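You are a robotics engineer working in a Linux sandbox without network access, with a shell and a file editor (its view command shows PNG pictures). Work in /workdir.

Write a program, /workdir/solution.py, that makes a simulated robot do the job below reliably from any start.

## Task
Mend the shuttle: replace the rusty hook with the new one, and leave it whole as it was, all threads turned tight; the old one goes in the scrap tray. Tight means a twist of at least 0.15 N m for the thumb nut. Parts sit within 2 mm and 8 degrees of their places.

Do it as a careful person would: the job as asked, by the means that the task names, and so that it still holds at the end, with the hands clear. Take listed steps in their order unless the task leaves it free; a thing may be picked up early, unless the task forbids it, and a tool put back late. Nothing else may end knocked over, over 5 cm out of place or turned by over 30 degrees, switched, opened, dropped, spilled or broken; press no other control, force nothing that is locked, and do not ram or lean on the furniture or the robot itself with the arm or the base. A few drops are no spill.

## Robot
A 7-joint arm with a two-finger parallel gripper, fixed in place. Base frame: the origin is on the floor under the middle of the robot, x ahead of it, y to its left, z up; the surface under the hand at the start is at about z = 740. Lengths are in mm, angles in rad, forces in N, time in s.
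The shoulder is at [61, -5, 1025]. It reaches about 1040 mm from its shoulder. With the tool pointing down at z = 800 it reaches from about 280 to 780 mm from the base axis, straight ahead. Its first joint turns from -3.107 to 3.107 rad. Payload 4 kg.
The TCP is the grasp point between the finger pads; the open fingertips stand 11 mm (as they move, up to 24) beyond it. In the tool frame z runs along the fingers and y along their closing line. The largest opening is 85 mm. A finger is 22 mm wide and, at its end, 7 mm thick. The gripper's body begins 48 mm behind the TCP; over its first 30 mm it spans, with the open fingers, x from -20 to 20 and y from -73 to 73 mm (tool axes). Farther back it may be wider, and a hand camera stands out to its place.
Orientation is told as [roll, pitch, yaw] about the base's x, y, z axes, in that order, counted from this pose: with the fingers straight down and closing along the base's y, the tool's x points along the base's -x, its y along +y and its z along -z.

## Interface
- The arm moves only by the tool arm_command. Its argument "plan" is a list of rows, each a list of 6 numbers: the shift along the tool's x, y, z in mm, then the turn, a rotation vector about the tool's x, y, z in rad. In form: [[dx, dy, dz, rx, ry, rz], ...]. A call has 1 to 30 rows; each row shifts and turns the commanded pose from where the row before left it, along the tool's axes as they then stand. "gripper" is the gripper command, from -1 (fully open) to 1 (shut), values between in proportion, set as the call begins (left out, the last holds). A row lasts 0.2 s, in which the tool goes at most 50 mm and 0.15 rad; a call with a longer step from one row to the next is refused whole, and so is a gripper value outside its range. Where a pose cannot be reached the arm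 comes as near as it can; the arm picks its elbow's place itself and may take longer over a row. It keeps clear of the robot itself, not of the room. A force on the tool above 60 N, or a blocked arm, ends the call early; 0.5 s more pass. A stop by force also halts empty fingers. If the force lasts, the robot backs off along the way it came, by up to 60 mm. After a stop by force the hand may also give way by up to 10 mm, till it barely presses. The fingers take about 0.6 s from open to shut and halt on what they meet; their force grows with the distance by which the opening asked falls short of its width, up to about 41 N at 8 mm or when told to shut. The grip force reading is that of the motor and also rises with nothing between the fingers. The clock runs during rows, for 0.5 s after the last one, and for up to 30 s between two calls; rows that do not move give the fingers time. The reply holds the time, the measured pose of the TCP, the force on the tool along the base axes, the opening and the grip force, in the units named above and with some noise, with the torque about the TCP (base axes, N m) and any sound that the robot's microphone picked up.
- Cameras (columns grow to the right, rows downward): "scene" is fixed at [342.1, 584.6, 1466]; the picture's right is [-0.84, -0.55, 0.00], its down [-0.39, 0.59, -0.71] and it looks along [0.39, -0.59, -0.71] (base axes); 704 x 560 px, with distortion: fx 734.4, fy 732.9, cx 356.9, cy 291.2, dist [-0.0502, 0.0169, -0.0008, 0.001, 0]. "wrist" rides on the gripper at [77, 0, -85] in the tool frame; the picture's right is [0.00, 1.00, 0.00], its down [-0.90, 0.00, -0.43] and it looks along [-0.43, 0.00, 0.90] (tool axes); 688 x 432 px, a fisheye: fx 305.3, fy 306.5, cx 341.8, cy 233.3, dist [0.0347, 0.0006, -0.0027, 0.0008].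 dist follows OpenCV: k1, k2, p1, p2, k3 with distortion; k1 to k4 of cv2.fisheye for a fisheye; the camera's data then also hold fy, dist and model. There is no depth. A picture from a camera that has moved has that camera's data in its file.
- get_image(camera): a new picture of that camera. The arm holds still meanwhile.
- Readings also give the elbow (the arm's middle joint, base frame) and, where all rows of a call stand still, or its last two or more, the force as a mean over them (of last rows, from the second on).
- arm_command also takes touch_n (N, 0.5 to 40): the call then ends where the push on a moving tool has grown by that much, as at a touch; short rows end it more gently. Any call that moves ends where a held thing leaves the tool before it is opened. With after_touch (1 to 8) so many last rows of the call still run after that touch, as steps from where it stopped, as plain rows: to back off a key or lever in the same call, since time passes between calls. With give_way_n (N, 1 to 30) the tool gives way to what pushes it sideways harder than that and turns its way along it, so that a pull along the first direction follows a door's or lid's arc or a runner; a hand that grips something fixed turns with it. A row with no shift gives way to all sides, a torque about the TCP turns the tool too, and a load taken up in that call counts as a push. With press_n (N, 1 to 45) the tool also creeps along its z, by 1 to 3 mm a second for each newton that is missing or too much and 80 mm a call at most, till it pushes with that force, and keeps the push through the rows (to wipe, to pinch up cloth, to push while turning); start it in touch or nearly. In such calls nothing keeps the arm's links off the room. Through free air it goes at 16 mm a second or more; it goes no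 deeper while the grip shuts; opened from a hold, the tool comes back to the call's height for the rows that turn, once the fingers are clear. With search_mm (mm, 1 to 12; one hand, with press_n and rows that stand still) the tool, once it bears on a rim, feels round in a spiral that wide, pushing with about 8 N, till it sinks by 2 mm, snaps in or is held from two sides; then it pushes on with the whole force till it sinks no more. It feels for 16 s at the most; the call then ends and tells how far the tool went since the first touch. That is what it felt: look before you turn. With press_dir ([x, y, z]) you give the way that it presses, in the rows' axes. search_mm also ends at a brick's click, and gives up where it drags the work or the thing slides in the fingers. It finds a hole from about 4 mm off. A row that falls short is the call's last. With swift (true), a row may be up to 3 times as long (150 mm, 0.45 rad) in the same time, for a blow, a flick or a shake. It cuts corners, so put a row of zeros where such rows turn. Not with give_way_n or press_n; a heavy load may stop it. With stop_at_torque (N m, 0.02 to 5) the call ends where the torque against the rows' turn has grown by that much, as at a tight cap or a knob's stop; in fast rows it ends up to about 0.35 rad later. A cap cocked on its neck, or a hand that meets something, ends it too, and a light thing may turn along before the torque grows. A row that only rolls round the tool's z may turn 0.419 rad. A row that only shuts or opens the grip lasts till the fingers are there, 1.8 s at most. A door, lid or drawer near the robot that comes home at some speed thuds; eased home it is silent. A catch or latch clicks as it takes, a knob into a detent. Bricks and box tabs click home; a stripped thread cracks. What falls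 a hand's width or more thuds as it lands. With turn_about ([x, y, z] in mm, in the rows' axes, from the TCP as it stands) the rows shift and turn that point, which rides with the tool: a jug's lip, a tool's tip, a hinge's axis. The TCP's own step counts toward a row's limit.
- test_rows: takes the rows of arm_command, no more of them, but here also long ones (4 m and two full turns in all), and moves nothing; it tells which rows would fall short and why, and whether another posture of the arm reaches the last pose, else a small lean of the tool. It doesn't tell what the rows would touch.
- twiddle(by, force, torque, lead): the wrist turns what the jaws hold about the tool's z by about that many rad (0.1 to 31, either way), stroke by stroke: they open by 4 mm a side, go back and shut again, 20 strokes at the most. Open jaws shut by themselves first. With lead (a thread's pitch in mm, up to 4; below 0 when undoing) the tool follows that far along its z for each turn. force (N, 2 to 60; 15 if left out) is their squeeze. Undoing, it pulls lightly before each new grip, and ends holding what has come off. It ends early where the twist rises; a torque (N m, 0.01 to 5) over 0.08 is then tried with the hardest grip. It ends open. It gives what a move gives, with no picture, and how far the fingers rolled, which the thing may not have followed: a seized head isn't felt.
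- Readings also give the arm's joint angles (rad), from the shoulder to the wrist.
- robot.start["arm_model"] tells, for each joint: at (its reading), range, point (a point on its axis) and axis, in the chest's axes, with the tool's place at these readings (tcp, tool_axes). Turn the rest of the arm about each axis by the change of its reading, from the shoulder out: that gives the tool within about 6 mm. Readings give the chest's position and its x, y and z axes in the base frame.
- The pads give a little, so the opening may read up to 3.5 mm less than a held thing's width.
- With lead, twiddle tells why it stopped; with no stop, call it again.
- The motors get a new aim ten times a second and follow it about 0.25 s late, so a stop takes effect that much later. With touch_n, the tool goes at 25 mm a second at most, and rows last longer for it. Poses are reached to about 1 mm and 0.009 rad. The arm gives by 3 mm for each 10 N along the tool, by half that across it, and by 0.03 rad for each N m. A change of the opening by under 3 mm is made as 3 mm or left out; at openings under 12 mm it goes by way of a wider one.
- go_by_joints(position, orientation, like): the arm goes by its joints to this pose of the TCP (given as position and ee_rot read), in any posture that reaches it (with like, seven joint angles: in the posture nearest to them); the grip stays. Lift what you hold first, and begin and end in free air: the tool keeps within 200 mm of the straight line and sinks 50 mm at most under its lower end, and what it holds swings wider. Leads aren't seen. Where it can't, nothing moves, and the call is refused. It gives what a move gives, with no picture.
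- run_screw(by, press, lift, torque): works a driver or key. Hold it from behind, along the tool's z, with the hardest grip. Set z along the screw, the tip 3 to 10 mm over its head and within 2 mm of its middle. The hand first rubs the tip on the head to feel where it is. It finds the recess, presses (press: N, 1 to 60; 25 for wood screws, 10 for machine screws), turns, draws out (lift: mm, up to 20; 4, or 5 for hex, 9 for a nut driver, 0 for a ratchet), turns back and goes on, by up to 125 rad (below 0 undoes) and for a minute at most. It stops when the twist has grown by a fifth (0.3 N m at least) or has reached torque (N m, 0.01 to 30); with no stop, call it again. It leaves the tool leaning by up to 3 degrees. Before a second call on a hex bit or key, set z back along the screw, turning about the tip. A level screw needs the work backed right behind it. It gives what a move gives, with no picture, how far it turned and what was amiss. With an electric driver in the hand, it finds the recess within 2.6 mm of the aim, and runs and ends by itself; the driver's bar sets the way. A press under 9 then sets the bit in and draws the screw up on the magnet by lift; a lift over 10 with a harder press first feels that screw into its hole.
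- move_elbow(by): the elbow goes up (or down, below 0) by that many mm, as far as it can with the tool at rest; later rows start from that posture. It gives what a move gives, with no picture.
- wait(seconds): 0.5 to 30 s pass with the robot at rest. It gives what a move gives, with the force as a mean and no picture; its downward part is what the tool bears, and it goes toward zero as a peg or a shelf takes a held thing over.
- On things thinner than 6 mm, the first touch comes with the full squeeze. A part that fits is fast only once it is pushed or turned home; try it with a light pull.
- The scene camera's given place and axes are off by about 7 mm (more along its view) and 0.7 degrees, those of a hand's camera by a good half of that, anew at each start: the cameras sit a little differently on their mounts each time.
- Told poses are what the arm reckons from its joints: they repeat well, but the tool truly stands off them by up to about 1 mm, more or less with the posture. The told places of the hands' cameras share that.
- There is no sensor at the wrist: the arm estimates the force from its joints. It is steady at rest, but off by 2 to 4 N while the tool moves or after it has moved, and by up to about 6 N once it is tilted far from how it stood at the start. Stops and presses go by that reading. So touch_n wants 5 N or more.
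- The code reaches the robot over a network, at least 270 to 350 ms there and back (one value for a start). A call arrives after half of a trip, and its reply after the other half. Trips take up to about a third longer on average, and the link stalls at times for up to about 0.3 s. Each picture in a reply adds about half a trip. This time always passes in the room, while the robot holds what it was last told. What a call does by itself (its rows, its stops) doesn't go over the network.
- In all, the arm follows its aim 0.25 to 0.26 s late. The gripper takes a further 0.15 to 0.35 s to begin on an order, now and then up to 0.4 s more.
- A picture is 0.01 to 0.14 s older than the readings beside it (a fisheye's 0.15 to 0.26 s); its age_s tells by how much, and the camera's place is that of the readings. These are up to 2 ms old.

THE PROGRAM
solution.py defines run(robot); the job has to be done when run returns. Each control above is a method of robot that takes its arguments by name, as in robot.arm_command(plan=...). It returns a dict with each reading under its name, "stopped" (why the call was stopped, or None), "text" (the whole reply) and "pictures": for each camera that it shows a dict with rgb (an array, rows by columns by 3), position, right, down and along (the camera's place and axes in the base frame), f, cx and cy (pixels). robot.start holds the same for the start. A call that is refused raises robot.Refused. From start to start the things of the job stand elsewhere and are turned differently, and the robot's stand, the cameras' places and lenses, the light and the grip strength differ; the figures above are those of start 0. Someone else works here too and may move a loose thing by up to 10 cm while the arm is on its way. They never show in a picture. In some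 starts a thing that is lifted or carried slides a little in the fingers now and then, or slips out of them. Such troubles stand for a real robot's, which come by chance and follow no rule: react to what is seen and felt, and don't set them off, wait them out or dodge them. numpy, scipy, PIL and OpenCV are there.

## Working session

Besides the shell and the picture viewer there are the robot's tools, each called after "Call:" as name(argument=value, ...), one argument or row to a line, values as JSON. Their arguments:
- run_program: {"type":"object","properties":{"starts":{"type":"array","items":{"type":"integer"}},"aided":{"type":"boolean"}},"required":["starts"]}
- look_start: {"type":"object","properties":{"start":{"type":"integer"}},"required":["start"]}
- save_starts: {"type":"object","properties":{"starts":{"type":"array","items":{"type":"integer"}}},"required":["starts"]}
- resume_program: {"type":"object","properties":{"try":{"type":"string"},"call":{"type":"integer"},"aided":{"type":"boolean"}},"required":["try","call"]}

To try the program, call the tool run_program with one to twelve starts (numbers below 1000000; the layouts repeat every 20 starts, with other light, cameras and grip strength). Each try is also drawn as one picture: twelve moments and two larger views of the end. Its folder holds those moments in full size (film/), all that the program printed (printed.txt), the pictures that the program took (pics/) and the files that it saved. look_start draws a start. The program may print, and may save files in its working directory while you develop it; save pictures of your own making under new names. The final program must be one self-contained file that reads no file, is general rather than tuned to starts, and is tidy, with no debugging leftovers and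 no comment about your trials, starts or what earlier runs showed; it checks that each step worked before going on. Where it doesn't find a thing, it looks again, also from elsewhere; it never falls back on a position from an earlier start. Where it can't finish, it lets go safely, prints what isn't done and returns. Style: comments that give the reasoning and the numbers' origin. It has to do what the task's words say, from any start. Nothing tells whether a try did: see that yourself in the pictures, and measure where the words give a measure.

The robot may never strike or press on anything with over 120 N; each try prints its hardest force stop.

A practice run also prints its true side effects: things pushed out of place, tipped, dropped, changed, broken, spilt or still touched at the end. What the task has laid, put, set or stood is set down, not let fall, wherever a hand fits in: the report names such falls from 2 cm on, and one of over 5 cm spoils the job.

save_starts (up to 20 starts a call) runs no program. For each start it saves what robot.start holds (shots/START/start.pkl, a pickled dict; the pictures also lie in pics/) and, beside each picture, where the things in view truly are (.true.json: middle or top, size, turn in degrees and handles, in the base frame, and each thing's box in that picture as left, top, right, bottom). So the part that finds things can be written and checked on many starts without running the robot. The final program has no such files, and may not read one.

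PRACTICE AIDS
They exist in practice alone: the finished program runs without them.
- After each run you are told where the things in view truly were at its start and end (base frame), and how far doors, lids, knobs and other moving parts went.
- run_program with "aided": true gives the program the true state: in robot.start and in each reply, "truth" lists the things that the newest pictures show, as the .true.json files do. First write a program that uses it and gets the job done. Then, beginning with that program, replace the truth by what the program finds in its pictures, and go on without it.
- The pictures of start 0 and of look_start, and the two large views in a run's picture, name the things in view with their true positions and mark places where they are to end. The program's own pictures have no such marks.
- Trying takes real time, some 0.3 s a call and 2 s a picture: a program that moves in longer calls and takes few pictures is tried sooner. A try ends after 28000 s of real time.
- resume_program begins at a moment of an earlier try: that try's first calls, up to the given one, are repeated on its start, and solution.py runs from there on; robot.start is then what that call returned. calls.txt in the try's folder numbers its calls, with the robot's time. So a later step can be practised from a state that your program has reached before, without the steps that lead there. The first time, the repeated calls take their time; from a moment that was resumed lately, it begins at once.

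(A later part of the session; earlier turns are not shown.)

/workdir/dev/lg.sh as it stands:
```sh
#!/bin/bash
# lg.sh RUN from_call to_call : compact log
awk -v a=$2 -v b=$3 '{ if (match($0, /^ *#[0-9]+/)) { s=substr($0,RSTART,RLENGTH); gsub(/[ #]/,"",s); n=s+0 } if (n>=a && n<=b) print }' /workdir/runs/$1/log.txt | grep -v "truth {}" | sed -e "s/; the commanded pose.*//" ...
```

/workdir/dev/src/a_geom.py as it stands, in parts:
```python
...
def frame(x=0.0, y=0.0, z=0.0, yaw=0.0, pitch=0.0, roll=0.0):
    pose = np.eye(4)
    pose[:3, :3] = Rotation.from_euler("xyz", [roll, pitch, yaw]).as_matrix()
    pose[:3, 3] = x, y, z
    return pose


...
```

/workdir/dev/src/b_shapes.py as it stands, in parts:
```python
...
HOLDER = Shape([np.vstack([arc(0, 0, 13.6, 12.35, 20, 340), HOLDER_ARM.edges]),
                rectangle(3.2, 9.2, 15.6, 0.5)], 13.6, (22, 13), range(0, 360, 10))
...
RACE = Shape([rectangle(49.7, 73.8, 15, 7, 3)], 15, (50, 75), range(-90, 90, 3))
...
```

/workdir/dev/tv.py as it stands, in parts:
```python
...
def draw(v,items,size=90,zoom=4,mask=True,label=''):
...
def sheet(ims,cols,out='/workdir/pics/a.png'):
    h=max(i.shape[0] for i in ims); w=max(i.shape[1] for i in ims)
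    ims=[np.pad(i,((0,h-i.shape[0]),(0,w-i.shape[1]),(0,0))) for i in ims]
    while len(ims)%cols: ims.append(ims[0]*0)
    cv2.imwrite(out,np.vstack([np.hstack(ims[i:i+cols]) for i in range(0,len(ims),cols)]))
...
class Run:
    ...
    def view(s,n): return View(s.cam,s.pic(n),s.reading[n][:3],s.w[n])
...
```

```bash
cd /workdir && sed -n 1719,1870p runs/022_start58/log.txt | grep -v "truth {}" | sed -e "s/; the commanded pose.*//" -e 's/^ *//' | cut -c1-220 | grep -v "^#[0-9]* *{" | head -90; grep -n "bobbin holder'" runs/022_start58/log.txt | tail -8 | cut -c1-250
```

```text
EXP drop bobbin holder at [-2.4  51.57  0.  ]
! insert(bobbin holder, rests=0) Trouble('test drop of bobbin holder')
! put_on(bobbin holder) Trouble('test drop of bobbin holder')
> put_on(bobbin holder)
#923 view w=38.5 hand (573.20 5.70 840.00 0.3° t0.8)
truth {'bobbin holder': ([603.0, 150.0, 763.0], -129.0, 90)}
< locate_race() = None race (607.81 5.54 752.42 -0.0°)
> pick(bobbin holder)
> look_round(bobbin holder, (605.41 57.11 752.42 0.3°))
#927 view w=0.0 hand (571.20 57.20 851.90 -0.2°)
#929 view w=0.0 hand (530.40 201.80 851.90 -0.2°)
#931 view w=0.0 hand (650.90 128.80 851.80 -0.1°)
#933 view w=0.0 hand (650.80 -14.90 851.80 -0.1°)
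#935 view w=0.0 hand (531.00 -87.80 851.50 -0.1°)
#937 view w=0.0 hand (478.10 61.70 851.40 -85.7°)
#939 view w=0.0 hand (478.30 52.30 851.30 85.9°)
sightings view927 HOLDER [('0.22', '(602.17 145.84 760.42 40.1° t20.0)'), ('0.19', '(608.11 145.44 740.49 8.1° t26.9)')]
sightings view927 HOLDER_UNDERSIDE [('0.23', '(631.15 2.22 781.17 120.4° t115.0)'), ('0.22', '(608.45 57.14 797.21 -43.9° t145.6)')]
sightings view929 HOLDER [('0.18', '(607.76 46.76 775.67 158.7° t90.4)'), ('0.18', '(605.65 74.75 802.65 158.2° t82.1)')]
sightings view929 HOLDER_UNDERSIDE [('0.22', '(607.80 15.43 767.42 -159.9° t98.5)'), ('0.19', '(611.02 59.23 773.03 -8.3° t97.6)')]
sightings view931 HOLDER [('0.18', '(571.33 -28.32 750.56 -9.6° t79.0)'), ('0.16', '(547.93 -54.70 737.15 -47.9° t87.1)')]
sightings view931 HOLDER_UNDERSIDE [('0.15', '(558.32 -44.81 738.64 -45.2° t96.5)'), ('0.15', '(583.18 34.14 769.86 157.6° t163.4)')]
sightings view933 HOLDER [('0.31', '(586.30 146.53 760.47 75.4° t90.3)'), ('0.14', '(632.72 16.03 746.92 -142.8° t26.4)')]
sightings view933 HOLDER_UNDERSIDE [('0.20', '(624.60 45.45 777.62 -69.1° t94.8)'), ('0.17', '(628.58 5.98 789.97 93.0° t147.1)')]
sightings view935 HOLDER [('0.25', '(607.26 5.98 781.38 0.7° t7.5)'), ('0.20', '(577.28 5.57 768.84 102.7° t41.9)')]
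sightings view935 HOLDER_UNDERSIDE [('0.23', '(606.07 6.08 793.96 1.2° t162.9)'), ('0.14', '(607.30 -44.36 803.30 29.2° t179.0)')]
sightings view937 HOLDER [('0.21', '(600.82 7.30 768.44 40.4° t20.4)'), ('0.14', '(608.11 20.33 760.38 -27.0° t32.6)')]
sightings view937 HOLDER_UNDERSIDE [('0.24', '(563.74 14.55 774.53 -92.4° t138.9)'), ('0.23', '(569.66 3.51 763.02 105.9° t139.6)')]
sightings view939 HOLDER [('0.20', '(653.38 8.03 785.16 91.8° t95.8)'), ('0.17', '(634.61 -1.94 775.62 61.5° t27.0)')]
sightings view939 HOLDER_UNDERSIDE [('0.20', '(637.92 34.44 766.85 -100.9° t93.2)'), ('0.16', '(636.79 3.42 786.71 75.0° t87.8)')]
< look_round(bobbin holder, (605.41 57.11 752.42 0.3°)) = False pose (605.41 57.11 752.42 0.3°) in race (-2.40 51.57 0.00 0.4°)
> find(bobbin holder)
#941 view w=0.0 hand (573.30 5.00 921.90 -0.0° t0.7)
< passes(bobbin holder, view941, (603.02 4.85 752.42 -95.0°), 0.35) = True m=0.37 w=0.09
< passes(bobbin holder, view941, (601.03 5.49 739.63 -81.5°), 0.35) = True m=0.38 w=0.06
< passes(bobbin holder, view941, (608.21 6.31 780.29 79.7°), 0.35) = True m=0.36 w=0.04
< passes(bobbin holder, view941, (611.18 5.85 790.83 78.2°), 0.35) = True m=0.42 w=0.04
#943 view w=0.0 hand (576.20 5.90 840.20 -0.0°)
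< passes(bobbin holder, view943, (612.62 5.95 790.83 83.5°), need=0.40) = False m=0.39 w=0.01
< passes(bobbin holder, view943, (596.09 4.90 752.73 80.6°), 0.50) = False m=0.37 w=0.02
< passes(bobbin holder, view943, (628.50 4.79 752.27 -88.7°), 0.50) = False m=0.39 w=-0.07
< passes(bobbin holder, view943, (626.41 11.50 739.37 91.3°), 0.50) = False m=0.37 w=-0.14
< passes(bobbin holder, view943, (627.80 4.19 739.40 -88.6°), 0.50) = False m=0.35 w=-0.07
< passes(bobbin holder, view943, (624.43 -2.53 739.40 -88.1°), 0.50) = False m=0.36 w=-0.13
< passes(bobbin holder, view943, (599.20 5.24 759.92 82.6°), 0.50) = True m=0.54 w=0.03
< passes(bobbin holder, view943, (602.59 5.53 767.58 77.9°), 0.50) = False m=0.50 w=0.01
< passes(bobbin holder, view943, (608.22 5.41 780.49 80.6°), 0.50) = False m=0.39 w=0.03
< passes(bobbin holder, view943, (612.55 5.97 790.57 89.2°), 0.50) = False m=0.38 w=0.01
< find(bobbin holder) = True pose (599.20 5.24 759.92 82.6°) in race (-8.61 -0.30 7.50 82.6°)
#946 view w=36.6 hand (564.60 5.10 840.30 0.0°)
< passes(bobbin holder, view946, (601.36 5.60 759.92 89.1°), need=0.40) = True m=0.41 w=-0.14
> grasp(bobbin holder, view946)
< feel((601.36 5.60 813.42 89.1°), step=5) = 3.38 
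< grasp(bobbin holder, view946) = False 
> look_round(bobbin holder, (601.36 5.60 759.92 89.1°))
#953 view w=0.0 hand (566.10 5.20 852.50 -0.3°)
#955 view w=0.0 hand (526.30 150.40 852.30 0.1°)
#957 view w=0.0 hand (646.20 77.50 852.10 0.0°)
#959 view w=0.0 hand (646.00 -66.30 852.40 0.1°)
#961 view w=0.0 hand (526.70 -139.20 852.70 0.0°)
#963 view w=0.0 hand (473.60 10.50 852.80 -85.8°)
#965 view w=0.0 hand (474.20 0.50 852.70 85.8°)
sightings view953 HOLDER [('0.21', '(599.04 6.20 768.96 -92.6° t24.8)'), ('0.20', '(569.41 23.64 752.81 -93.3° t27.2)')]
sightings view953 HOLDER_UNDERSIDE [('0.32', '(609.56 -47.93 795.98 64.1° t139.1)'), ('0.30', '(608.73 -45.39 797.27 59.6° t144.7)')]
sightings view955 HOLDER [('0.21', '(608.90 4.53 782.24 111.8° t28.4)'), ('0.16', '(614.07 49.28 775.11 -153.1° t73.3)')]
sightings view955 HOLDER_UNDERSIDE [('0.24', '(608.67 41.67 784.12 -137.1° t119.8)'), ('0.22', '(608.87 -24.70 766.58 -166.0° t94.9)')]
sightings view957 HOLDER [('0.19', '(589.86 -65.68 775.02 -25.0° t101.0)'), ('0.14', '(559.54 -20.93 730.26 0.1° t20.2)')]
sightings view957 HOLDER_UNDERSIDE [('0.17', '(577.79 -12.75 749.45 -14.6° t140.4)'), ('0.10', '(570.58 -17.01 751.32 8.4° t161.2)')]
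sightings view959 HOLDER [('0.28', '(599.11 9.88 782.69 33.0° t100.1)'), ('0.23', '(583.67 22.30 778.94 54.5° t88.8)')]
sightings view959 HOLDER_UNDERSIDE [('0.21', '(602.54 8.90 788.60 -8.4° t172.8)'), ('0.21', '(602.49 8.88 788.50 -8.1° t172.4)')]
sightings view961 HOLDER [('0.23', '(555.90 29.85 774.40 -107.7° t77.3)'), ('0.20', '(610.25 22.73 782.31 104.4° t68.5)')]
sightings view961 HOLDER_UNDERSIDE [('0.27', '(608.82 -5.66 806.60 2.1° t81.4)'), ('0.26', '(607.80 6.65 791.36 -15.0° t120.8)')]
sightings view963 HOLDER [('0.15', '(560.82 35.89 751.75 89.0° t47.6)'), ('0.12', '(673.12 20.85 766.32 -78.4° t90.5)')]
sightings view963 HOLDER_UNDERSIDE [('0.23', '(653.07 -32.85 756.16 109.6° t101.5)'), ('0.21', '(568.09 19.13 761.24 -95.1° t156.0)')]
sightings view965 HOLDER [('0.24', '(555.19 17.99 761.82 91.5° t33.0)'), ('0.22', '(652.08 5.39 786.84 90.4° t92.9)')]
sightings view965 HOLDER_UNDERSIDE [('0.23', '(650.89 -15.15 750.68 23.4° t103.5)'), ('0.22', '(653.67 44.45 756.02 -101.5° t106.0)')]
< look_round(bobbin holder, (601.36 5.60 759.92 89.1°)) = False pose (601.36 5.60 759.92 89.1°) in race (-6.44 0.06 7.50 89.1°)
> find(bobbin holder)
#967 view w=0.0 hand (572.90 5.90 922.30 0.1°)
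< passes(bobbin holder, view967, (601.16 6.14 739.42 82.2°), 0.35) = True m=0.37 w=0.06
< passes(bobbin holder, view967, (603.07 6.61 759.70 -90.5°), 0.35) = True m=0.41 w=0.07
< passes(bobbin holder, view967, (607.70 6.36 780.25 77.6°), 0.35) = True m=0.41 w=0.06
#969 view w=0.0 hand (572.90 6.70 841.00 0.1°)
< passes(bobbin holder, view969, (608.57 5.74 780.25 76.8°), need=0.40) = False m=0.37 w=-0.07
< passes(bobbin holder, view969, (603.56 5.64 767.53 87.6°), 0.50) = False m=0.35 w=0.00
< passes(bobbin holder, view969, (608.77 6.14 780.46 99.8°), 0.50) = False m=0.40 w=0.03
< passes(bobbin holder, view969, (612.21 6.63 789.91 101.6°), 0.50) = False m=0.39 w=-0.00
#971 view w=0.0 hand (568.80 6.70 841.10 0.1°)
< passes(bobbin holder, view971, (600.88 5.51 759.70 -85.6°), need=0.40) = True m=0.46 w=-0.11
< find(bobbin holder) = True pose (600.88 5.51 759.70 -85.6°) in race (-6.92 -0.03 7.28 -85.6°)
1720:   ! insert(bobbin holder, rests=0) Trouble('test drop of bobbin holder')
1721:  ! put_on(bobbin holder) Trouble('test drop of bobbin holder')
1725:        truth {'bobbin holder': ([603.0, 150.0, 763.0], -129.0, 90)}
3341:        truth {'bobbin holder': ([534.0, -122.0, 790.0], -100.0, 11), 'rusty hook': ([604.0, 226.0, 766.0], -89.0, 0), 'scrap tray': ([610.0, 231.0, 764.0], -90.0, 0)}
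3357:        truth {'bobbin holder': ([561.0, -196.0, 761.0], -103.0, 0)}
3396:        truth {'bobbin holder': ([561.0, -195.0, 761.0], -103.0, 0)}
3405:        truth {'bobbin holder': ([614.0, 6.0, 810.0], -90.0, 0)}
3440:        truth {'new hook': ([612.0, 6.0, 788.0], -92.0, 0), 'bobbin holder': ([615.0, 6.0, 793.0], -91.0, 0)}
```

```bash
cd /workdir && sed -n '2666,$p' runs/022_start58/log.txt | grep -n -E "^ *[<!] (persist|look_round|stand_up|find\(|grasp|pick)|^ *! |out of reach" | cut -c1-260 | head -40; sed -n 2452,2462p runs/022_start58/log.txt | cut -c1-400; cat dev/tv.py
```

```text
90:      #1336  {'plan': 22} t3204 (573.10 -243.30 922.30 -0.1°) F [-1.0, -1.4, 2.2] Mz -0.11 w 0.0 g 32.8 q7 1.15 out of reach, approached as far as the arm can: row 18 (row 18: joint 1 at its end (1 is at the shoulder); short by 24.0 mm and 0.0 rad)
91:    ! find(bobbin holder) Trouble('the arm did not get there (out of reach)')
92:   ! pick(bobbin holder) Trouble('the arm did not get there (out of reach)')
93:  ! put_on(bobbin holder) Trouble('the arm did not get there (out of reach)')
142:   < look_round(bobbin holder, (604.04 5.80 767.85 -74.4°)) = False pose (604.04 5.80 767.85 -74.4°) in race (-3.77 0.26 15.43 -74.4°)
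228:      #1393  {'plan': 22} t3381 (573.80 -241.10 923.30 0.5°) F [-0.8, -0.8, 1.4] Mz 0.04 w 0.0 g 32.5 q7 1.15 out of reach, approached as far as the arm can: row 18 (row 18: joint 1 at its end (1 is at the shoulder); short by 24.0 mm and 0.0 rad)
229:    ! find(bobbin holder) Trouble('the arm did not get there (out of reach)')
230:   ! pick(bobbin holder) Trouble('the arm did not get there (out of reach)')
231:  ! put_on(bobbin holder) Trouble('the arm did not get there (out of reach)')
280:   < look_round(bobbin holder, (604.45 6.54 767.85 -74.6°)) = False pose (604.45 6.54 767.85 -74.6°) in race (-3.77 0.26 15.43 -74.4°)
300:   < find(bobbin holder) = True pose (608.84 6.18 780.41 98.5°) in race (0.62 -0.09 27.99 98.7°)
312:   < grasp(bobbin holder, view1422) = False 
356:   < look_round(bobbin holder, (609.03 6.22 780.41 100.9°)) = False pose (609.03 6.22 780.41 100.9°) in race (0.82 -0.05 27.99 101.2°)
471:   < find(bobbin holder) = False pose (609.03 6.22 780.41 100.9°) in race (0.82 -0.05 27.99 101.2°)
509:   < look_round(bobbin holder, (608.21 6.27 752.42 -0.2°)) = False pose (609.03 6.22 780.41 100.9°) in race (0.82 -0.05 27.99 101.2°)
547:   < look_round(bobbin holder, (718.21 5.87 752.42 -0.2°)) = False pose (609.03 6.22 780.41 100.9°) in race (0.82 -0.05 27.99 101.2°)
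585:   < look_round(bobbin holder, (458.21 6.81 752.42 -0.2°)) = False pose (609.03 6.22 780.41 100.9°) in race (0.82 -0.05 27.99 101.2°)
623:   < look_round(bobbin holder, (607.60 -163.73 752.42 -0.2°)) = False pose (609.03 6.22 780.41 100.9°) in race (0.82 -0.05 27.99 101.2°)
661:   < look_round(bobbin holder, (608.83 176.27 752.42 -0.2°)) = True pose (593.52 150.83 764.16 55.0° t89.4) in race (-15.22 144.50 11.74 55.2° t89.4)
685:   < stand_up(bobbin holder, []) = True 
715:   < look_round(bobbin holder, (549.48 -198.52 752.42 -0.2°)) = True pose (554.68 -193.80 752.33 -13.3° t1.6) in race (-52.81 -200.26 -0.09 -13.1° t1.6)
733:   < grasp(bobbin holder, view1606) = True 
734:  < pick(bobbin holder) = None pose (554.27 -194.00 752.42 -13.3°) in race (-53.23 -200.46 0.00 -13.1°)
780:< persist(put_on, bobbin holder) = None 
794:< persist(scrap, rusty hook) = None 
        truth {}
      #1213  {'plan': 19} t2838 (272.30 -164.80 922.70 -0.1°) F [-1.5, -0.7, 0.8] Mz -0.2 w 0.0 g 32.3 q7 0.08 
      #1214 view w=0.0 hand (272.30 -164.80 922.70 -0.0°)
        truth {}
      #1215  {'plan': 12} t2846 (272.60 174.60 921.70 -0.1°) F [-2.0, -3.1, 1.3] Mz -0.14 w 0.0 g 32.6 q7 -0.21 
      #1216 view w=0.0 hand (272.60 174.60 921.70 -0.0°)
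        truth {}
      #1217  {'plan': 21} t2854 (601.10 -228.10 922.80 0.1°) F [-1.9, -2.2, 1.4] Mz -0.06 w 0.0 g 32.7 q7 1.08 out of reach, approached as far as the arm can: row 16 (row 16: joint 1 at its end (1 is at the shoulder); short by 19.0 mm and 0.0 rad)
    ! find(bobbin holder) Trouble('the arm did not get there (out of reach)')
   ! pick(bobbin holder) Trouble('the arm did not get there (out of reach)')
  ! put_on(bobbin holder) Trouble('the arm did not get there (out of reach)')
import pickle,glob,sys,time
from scipy.optimize import least_squares
exec(''.join(open(f'/workdir/dev/src/{f}').read() for f in ('a_geom.py','b_shapes.py','c_vision.py','d_arm.py')))
np.set_printoptions(suppress=True, precision=2, linewidth=200)
def load(f): return pickle.load(open(f,'rb'))
def cam_of(start): return Camera(load(f'/workdir/shots/{start}/start.pkl'))
def view_of(cam,f):
    d=load(f); v=View(cam,d['pic'],d['last']['position'],d['last']['opening']); v.truth={}
    for t in d['r'].get('truth',[]): v.truth.setdefault(t['name'],t)
    return v
def P(T): return '(%.2f %.2f %.2f | %.1f° t%.1f°)'%(*T[:3,3],np.degrees(yaw_of(T)),np.degrees(tilt_of(T)))
def draw(v,items,size=90,zoom=4,mask=True,label=''):
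    c=v.project(carried(items[0][1],np.array([[0,0,items[0][0].face]])))[0]; o=np.int32(c-size/2)
    M=np.float32([[zoom,0,-o[0]*zoom],[0,zoom,-o[1]*zoom]])
    im=cv2.warpAffine(np.ascontiguousarray(v.picture['rgb'][:,:,::-1]),M,(int(size*zoom),)*2,flags=cv2.INTER_CUBIC)
    if mask:
        m=cv2.warpAffine(v.clear,M,(int(size*zoom),)*2)>0.5
        cs,_=cv2.findContours(np.uint8(~m),cv2.RETR_LIST,cv2.CHAIN_APPROX_NONE); cv2.drawContours(im,cs,-1,(255,128,0),1)
    for sh,T in items:
        for p in v.project(carried(T,sh.edges[:,:3])): cv2.circle(im,tuple(np.int32((p-o)*zoom*8)),8,(0,0,255),-1,cv2.LINE_AA,3)
    cv2.putText(im,label,(3,14),0,0.45,(0,255,0),1)
    return im
def sheet(ims,cols,out='/workdir/pics/a.png'):
    h=max(i.shape[0] for i in ims); w=max(i.shape[1] for i in ims)
    ims=[np.pad(i,((0,h-i.shape[0]),(0,w-i.shape[1]),(0,0))) for i in ims]
    while len(ims)%cols: ims.append(ims[0]*0)
    cv2.imwrite(out,np.vstack([np.hstack(ims[i:i+cols]) for i in range(0,len(ims),cols)]))
import json,re,os
class Run:
    def __init__(s,R):
        s.R=R='/workdir/runs/'+R.split('runs/')[-1]; s.log=open(R+'/log.txt').read().split('\n')
        s.start=int(R.split('start')[1])
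        files=sorted(glob.glob(R+'/pics/*_wrist.png')); s.calls=[]; s.w={}; s.reading={}
        last=None
        for l in s.log:
            m=re.match(r'\s+#(\d+) view w=([\d.-]+)',l)
            if m: n=int(m[1]); s.calls.append(n); s.w[n]=float(m[2]); s.reading[n]=last
            else:
                m=re.search(r'#\d+ .* t\d+ \((\S+) (\S+) (\S+) (\S+)°',l)
                if m: last=np.array([float(x) for x in m.groups()])
        s.files=dict(zip(s.calls,files[-len(s.calls):]))
        s.cam=Camera.__new__(Camera); s.cam.error=np.zeros(7)
        st=sorted(glob.glob(R+'/state*.pk'))
        if st:
            s.state=load(st[0]); s.cam.mount=s.state['mount']; s.cam.error=s.state['error']; s.race=s.state['race']
        elif s.start<20: s.cam=cam_of(s.start)
    def pic(s,n):
        p=json.load(open(s.files[n][:-3]+'json')); p['rgb']=cv2.imread(s.files[n])[:,:,::-1].copy(); return p
    def view(s,n): return View(s.cam,s.pic(n),s.reading[n][:3],s.w[n])
def feats(v,sh,T): return np.array([v.match(Shape([e],0,0,range(1)),T) for e in sh.features])
class Arm:
    def __init__(s,r): pass
exec(open('/workdir/dev/src/e_job.py').read())
def job_of(r):
    j=Job(None); j.race=r.race; j.mat_colour=r.state['mat_colour']
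    for t,p in zip(j.things,r.state['poses']): t.pose=p
    return j
```

```bash
cd /workdir && sed -n '1205,1220p' runs/022_start58/calls.txt | cut -c1-300; ls runs/022_start58 | head -30; sed -n 2356,2460p runs/022_start58/log.txt | grep "{'plan" | cut -c1-140; cat dev/stats.py
```

```text
1205 2805.8 s arm_command
1206 2806.1 s get_image
1207 2812.7 s arm_command
1208 2813.0 s get_image
1209 2820.5 s arm_command
1210 2820.8 s get_image
1211 2829.8 s arm_command
1212 2830.1 s get_image
1213 2838.5 s arm_command
1214 2838.8 s get_image
1215 2845.7 s arm_command
1216 2846.0 s get_image
1217 2854.5 s arm_command
1218 2857.3 s arm_command
1219 2857.6 s get_image
1220 2859.3 s arm_command
calls.txt
film
film.png
log.txt
pics
printed.txt
solution.py
state00.pk
state01.pk
state02.pk
state03.pk
state04.pk
state05.pk
state06.pk
state07.pk
state08.pk
state09.pk
state10.pk
state11.pk
state12.pk
state13.pk
      #1175  {'plan': 13} t2722 (572.50 6.10 923.10 -0.1°) F [-1.4, -2.3, 1.2] Mz -0.31 w 0.0 g 32.7 q7 -0.48 
      #1177  {'plan': 5} t2728 (575.80 6.80 840.50 -0.1°) F [-1.5, -2.6, 2.3] Mz 0.09 w 0.0 g 33.1 q7 -0.56 
      #1179  {'plan': 3} t2731 (570.00 6.60 840.70 -0.1°) F [0.4, -1.7, 1.5] Mz 0.1 w 0.0 g 33.0 q7 -0.56 
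      #1181  {'plan': 6} t2736 (682.40 6.10 923.10 -0.1°) F [-2.6, -2.1, 0.5] Mz -0.08 w 0.0 g 32.8 q7 -0.35 
      #1183  {'plan': 8} t2742 (562.20 147.70 840.20 0.0°) F [-0.7, -1.2, 1.7] Mz -0.13 w 0.0 g 33.0 q7 -0.81 
      #1185  {'plan': 3} t2746 (570.10 139.80 840.40 -0.1°) F [-1.8, -0.6, 1.8] Mz -0.05 w 0.0 g 32.5 q7 -0.79 
      #1187  {'plan': 9} t2751 (422.80 6.60 922.20 -0.1°) F [-0.6, -1.6, 0.2] Mz 0.01 w 0.0 g 32.3 q7 -0.55 
      #1189  {'plan': 6} t2757 (535.70 17.00 840.10 0.0°) F [-2.6, -1.1, 0.5] Mz 0.05 w 0.0 g 32.8 q7 -0.63 
      #1191  {'plan': 3} t2760 (531.00 24.30 841.10 -0.1°) F [-0.6, -2.7, 0.7] Mz 0.02 w 0.0 g 32.8 q7 -0.65 
      #1193  {'plan': 9} t2765 (572.20 -165.10 922.40 -0.1°) F [-2.0, -0.9, 0.7] Mz -0.19 w 0.0 g 32.3 q7 -0.15 
      #1195  {'plan': 7} t2772 (593.90 -24.10 840.40 -0.1°) F [-1.9, -1.4, 2.2] Mz -0.1 w 0.0 g 32.2 q7 -0.47 
      #1197  {'plan': 9} t2776 (572.60 175.80 922.50 -0.1°) F [-1.7, -4.2, 1.5] Mz -0.18 w 0.0 g 33.0 q7 -0.77 
      #1199  {'plan': 13} t2784 (682.00 -164.20 922.50 0.0°) F [-1.1, -1.6, 0.6] Mz -0.17 w 0.0 g 33.2 q7 -0.04 
      #1201  {'plan': 12} t2791 (682.10 176.00 921.90 0.0°) F [-0.9, -2.3, 1.6] Mz 0.0 w 0.0 g 33.0 q7 -0.56 
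      #1203  {'plan': 15} t2799 (422.10 -163.70 923.10 -0.1°) F [-1.3, -0.9, -0.8] Mz 0.01 w 0.0 g 33.2 q7 -0.13 
      #1205  {'plan': 12} t2806 (422.70 175.80 922.10 -0.1°) F [-1.6, -1.5, 1.3] Mz 0.09 w 0.0 g 33.3 q7 -0.95 
      #1207  {'plan': 9} t2813 (272.80 6.20 922.40 -0.1°) F [-0.8, -1.4, 0.3] Mz -0.13 w 0.0 g 33.1 q7 -0.27 
      #1209  {'plan': 15} t2820 (572.40 -335.20 922.30 -0.1°) F [-1.9, -2.0, 2.2] Mz -0.14 w 0.0 g 32.7 q7 0.19 
      #1211  {'plan': 22} t2830 (573.00 344.40 921.80 0.0°) F [-2.8, -2.3, 0.8] Mz -0.15 w 0.0 g 33.5 q7 -0.94 
      #1213  {'plan': 19} t2838 (272.30 -164.80 922.70 -0.1°) F [-1.5, -0.7, 0.8] Mz -0.2 w 0.0 g 32.3 q7 0.08 
      #1215  {'plan': 12} t2846 (272.60 174.60 921.70 -0.1°) F [-2.0, -3.1, 1.3] Mz -0.14 w 0.0 g 32.6 q7 -0.21 
      #1217  {'plan': 21} t2854 (601.10 -228.10 922.80 0.1°) F [-1.9, -2.2, 1.4] Mz -0.06 w 0.0 g 32.7 q7 1.08 out of reach, approached as f
import re,sys,glob,collections,numpy as np
M=collections.defaultdict(list); W=collections.defaultdict(list)
for f in sorted(sum((glob.glob('/workdir/runs/%s_*/log.txt'%a) for a in sys.argv[1:]),[])):
    L=open(f).read().split('\n'); n=0
    for i,l in enumerate(L):
        m=re.search(r'< passes\((.*?), view(\d+).*need=(0.40|0.35)\) = (\w+) m=(\S+) w=(\S+)',l)
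        if m:
            if m[4]=='True': M[m[1]+m[3]].append(float(m[5])); W[m[1]].append(float(m[6]))
            elif m[3]=='0.40': print(f.split('/')[3],'miss',m[1],'view',m[2],m[5],m[6],'slip' if any('left the tool' in x for x in L[i-14:i]) else '')
        m=re.search(r'race_stands.*= (\w+) .* m=(\S+)',l)
        if m: M['race_stands'].append(float(m[2]))
        m=re.search(r'see_hold.*= \(.* m=(\S+)',l)
        if m: M['hold'].append(float(m[1]))
for k,v in sorted(M.items()): print(k,len(v),np.percentile(v,[0,5,50]).round(2))
for k,v in sorted(W.items()): print('w',k,np.percentile(v,[0,50,100]).round(2))
```

```bash
cd /workdir && dev/lg.sh 022_start58 288 350 170 | grep -v -E "sightings|view w=0.0|passes" | head -70
```

```text
#288  {7} t595 (629.30 -118.20 852.70 -0.1°) F [-1.0, 1.0, 0.3] w 0.0 g 29.8 
#290  {7} t598 (508.90 -191.40 852.40 -0.1°) F [-1.1, -0.8, 0.7] w 0.0 g 29.7 
#292  {13} t602 (456.40 -41.20 852.40 -86.0°) F [-1.4, -1.6, -0.1] w 0.0 g 29.9 
#294  {24} t608 (456.80 -50.30 851.70 85.9°) F [-2.2, -0.2, 1.2] w 0.0 g 29.2 
< look_round(bobbin, (583.91 -46.14 752.42 -0.0°)) = True pose (567.89 -39.16 766.45 -0.3° t1.6) in race (-39.92 -44.71 14.03 -0.3° t1.6)
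#296  {1, 'gripper': 0.24} t610 (456.70 -50.30 851.80 85.9°) F [-2.3, -0.3, 1.2] w 32.9 g 0.0 
#297  {13} t614 (533.10 -38.40 840.10 0.2°) F [-2.7, -1.3, 1.1] w 32.9 g 0.1 
#298 view w=32.9 hand (533.10 -38.40 840.10 0.2°)
> grasp(bobbin, view298)
#299  {14} t618 (567.90 -38.90 840.20 88.7°) F [-1.8, -1.1, -0.1] w 32.9 g 0.1 
#300  {6, T} t620 (568.40 -38.90 811.80 88.7°) F [-1.7, -0.3, 1.4] w 32.9 g 0.0 
< feel((568.01 -39.16 811.95 88.8°), step=5) = -0.15 
#301 view w=32.9 hand (568.40 -38.90 811.80 88.7°)
#302  {7, T} t623 (568.60 -39.00 802.00 88.7°) F [-1.9, -0.8, 1.6] w 32.9 g 0.0 stopped in row 7: touch
< feel((568.01 -39.07 793.92 88.8°), step=3) = 8.08 
< grasp(bobbin, view298) = False 
#303  {4} t624 (568.40 -39.70 840.40 88.7°) F [-0.9, -0.7, 0.8] w 32.9 g 0.1 
#304  {1, 'gripper': 0.24} t625 (568.40 -39.60 840.50 88.7°) F [-0.8, -0.7, 0.8] w 32.9 g 0.1 
> look_round(bobbin, (568.01 -39.07 766.42 -0.3°))
#305  {1, 'gripper': 1.0} t626 (568.30 -39.60 840.50 88.7°) F [-0.7, -0.7, 0.9] w 0.0 g 32.9 
#306  {14} t630 (533.20 -38.40 851.90 -0.1°) F [-0.9, -2.0, 0.1] w 0.0 g 33.3 
#308  {7} t633 (492.50 105.80 852.30 0.1°) F [-1.2, -0.6, 0.7] w 0.0 g 32.8 
#310  {7} t635 (612.60 33.00 852.30 0.1°) F [-1.7, -1.1, 1.9] w 0.0 g 32.8 
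#312  {7} t638 (612.50 -110.60 852.00 0.1°) F [-2.2, 0.4, 1.7] w 0.0 g 32.9 
#314  {7} t641 (492.80 -183.70 852.00 0.1°) F [-0.2, -2.0, 0.7] w 0.0 g 32.5 
#316  {13} t644 (440.60 -34.00 852.30 -85.8°) F [-1.1, -0.1, 0.2] w 0.0 g 33.0 
#318  {24} t651 (440.30 -43.80 851.70 85.9°) F [-0.6, -0.1, 0.6] w 0.0 g 32.9 
< look_round(bobbin, (568.01 -39.07 766.42 -0.3°)) = True pose (568.01 -39.00 766.57 0.1°) in race (-39.79 -44.55 14.15 0.1°)
> stand_up(bobbin, [])
#320  {1, 'gripper': 0.28} t654 (440.30 -43.70 851.60 85.9°) F [-0.7, 0.0, 0.7] w 30.7 g 0.1 
#321  {6} t656 (567.90 -37.30 840.10 80.0° t1.6) F [-2.1, -1.6, 0.8] w 30.7 g 0.0 
#322  {5, T} t658 (568.00 -37.80 818.40 80.0° t1.6) F [-1.7, -1.0, 1.2] w 30.7 g 0.0 
< feel((568.14 -37.63 819.05 80.1° t1.7), step=5) = -0.65 
#323  {13, T} t661 (568.50 -37.70 802.20 80.0° t1.6) F [-1.3, -1.1, 2.2] w 30.7 g 0.0 stopped in row 12: touch
< feel((568.06 -38.35 794.07 80.1° t1.7), step=2) = 8.13 
#324  {1, 'gripper': 0.73} t663 (568.60 -37.70 802.70 80.0° t1.6) F [-1.4, -1.1, 2.5] w 10.7 g 0.0 
#325  {1, 'gripper': 0.28} t664 (568.10 -37.90 801.50 80.0° t1.6) F [-1.6, -0.3, 1.4] w 30.7 g 0.1 
< stand_up(bobbin, []) = False 
#326  {4} t666 (568.10 -37.80 840.40 80.0° t1.6) F [-1.4, -0.3, -1.1] w 30.7 g 0.0 
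#327  {1, 'gripper': 0.24} t667 (567.90 -37.90 840.20 80.0° t1.6) F [-1.5, -0.3, -1.2] w 30.7 g 0.1 
> look_round(bobbin, (568.01 -39.00 766.57 0.1°))
#328  {1, 'gripper': 1.0} t668 (568.00 -37.80 840.30 80.0° t1.6) F [-1.4, -0.4, -1.2] w 0.0 g 32.9 
#329  {12} t671 (533.00 -39.20 851.90 -0.1°) F [-1.9, -1.5, 0.6] w 0.0 g 33.5 
truth {'shuttle bobbin': ([569.0, -39.0, 773.0], -42.0, 180)}
#331  {7} t674 (492.50 105.90 852.80 0.0°) F [-0.1, -2.1, 0.0] w 0.0 g 32.6 
#333  {7} t676 (612.10 32.70 852.30 0.0°) F [-2.6, 0.1, 0.4] w 0.0 g 33.4 
#335  {7} t679 (612.70 -111.00 852.80 -0.0°) F [-1.9, 0.3, 0.1] w 0.0 g 32.8 
#337  {7} t682 (493.20 -184.50 853.20 -0.0°) F [-0.8, 0.1, 0.8] w 0.0 g 32.8 
#339  {13} t686 (439.80 -34.90 852.20 -85.8°) F [-1.5, -1.2, 0.1] w 0.0 g 32.9 
#341  {24} t692 (440.80 -44.10 852.70 85.9°) F [-1.1, -0.8, 0.3] w 0.0 g 32.8 
< look_round(bobbin, (568.01 -39.00 766.57 0.1°)) = True pose (569.08 -39.36 766.51 -0.0° t1.2) in race (-38.72 -44.90 14.09 -0.0° t1.2)
> stand_up(bobbin, [(568.06 -38.35 794.07 80.1° t1.7)])
#343  {1, 'gripper': 0.28} t695 (440.70 -44.00 852.60 85.9°) F [-1.0, -0.8, 0.2] w 30.7 g 0.1 
#344  {23} t701 (569.10 -40.70 840.90 -79.9° t1.6) F [-2.9, 0.1, 1.1] w 30.7 g 0.1 
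#345  {5, T} t702 (569.30 -40.70 819.30 -79.9° t1.6) F [-1.3, -0.5, 2.8] w 30.7 g 0.0 
< feel((569.08 -40.48 818.99 -80.0° t1.7), step=5) = 0.31 
#346  {13, T} t706 (568.60 -39.80 801.90 -79.9° t1.7) F [-1.2, -0.5, 1.9] w 30.7 g 0.0 stopped in row 13: touch
< feel((569.04 -39.75 794.00 -80.0° t1.7), step=2) = 7.90 
#347  {1, 'gripper': 0.73} t707 (568.80 -40.10 802.90 -79.8° t1.6) F [-2.0, -0.4, 2.3] w 10.7 g 0.2 
#348  {1, 'gripper': 0.28} t709 (568.60 -40.00 802.00 -79.8° t1.6) F [-2.0, -0.6, 1.5] w 30.7 g 0.1 
< stand_up(bobbin, [(568.06 -38.35 794.07 80.1° t1.7)]) = False 
#349  {4} t710 (568.40 -39.70 841.00 -79.8° t1.6) F [-0.9, -0.8, -0.5] w 30.7 g 0.1 
#350  {1, 'gripper': 0.24} t711 (568.40 -39.70 840.80 -79.8° t1.6) F [-0.9, -0.7, -0.5] w 30.7 g 0.0 
> look_round(bobbin, (569.08 -39.36 766.51 -0.0°))
```

```bash
cd /workdir && cat > /tmp/v.py <<'E'
exec(open('/workdir/dev/tv.py').read())
r=Run('022_start58')
ims=[]
for n in (298,286,289,943,933,929):
    n=min(r.calls,key=lambda c:abs(c-n))
    v=r.view(n); T=r.race if n<930 and n!=929 or n==943 else frame(593.5,150.8,764)
    ims.append(draw(v,[(RACE,r.race)] if T is r.race else [(HOLDER,frame(593.52,150.83,764.16,np.radians(55),0,np.radians(89)))],size=260 if T is r.race else 130,zoom=2 if T is r.race else 4,label=str(n)))
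sheet(ims,3)
E
python3 /tmp/v.py
```

```text
(no output)
```

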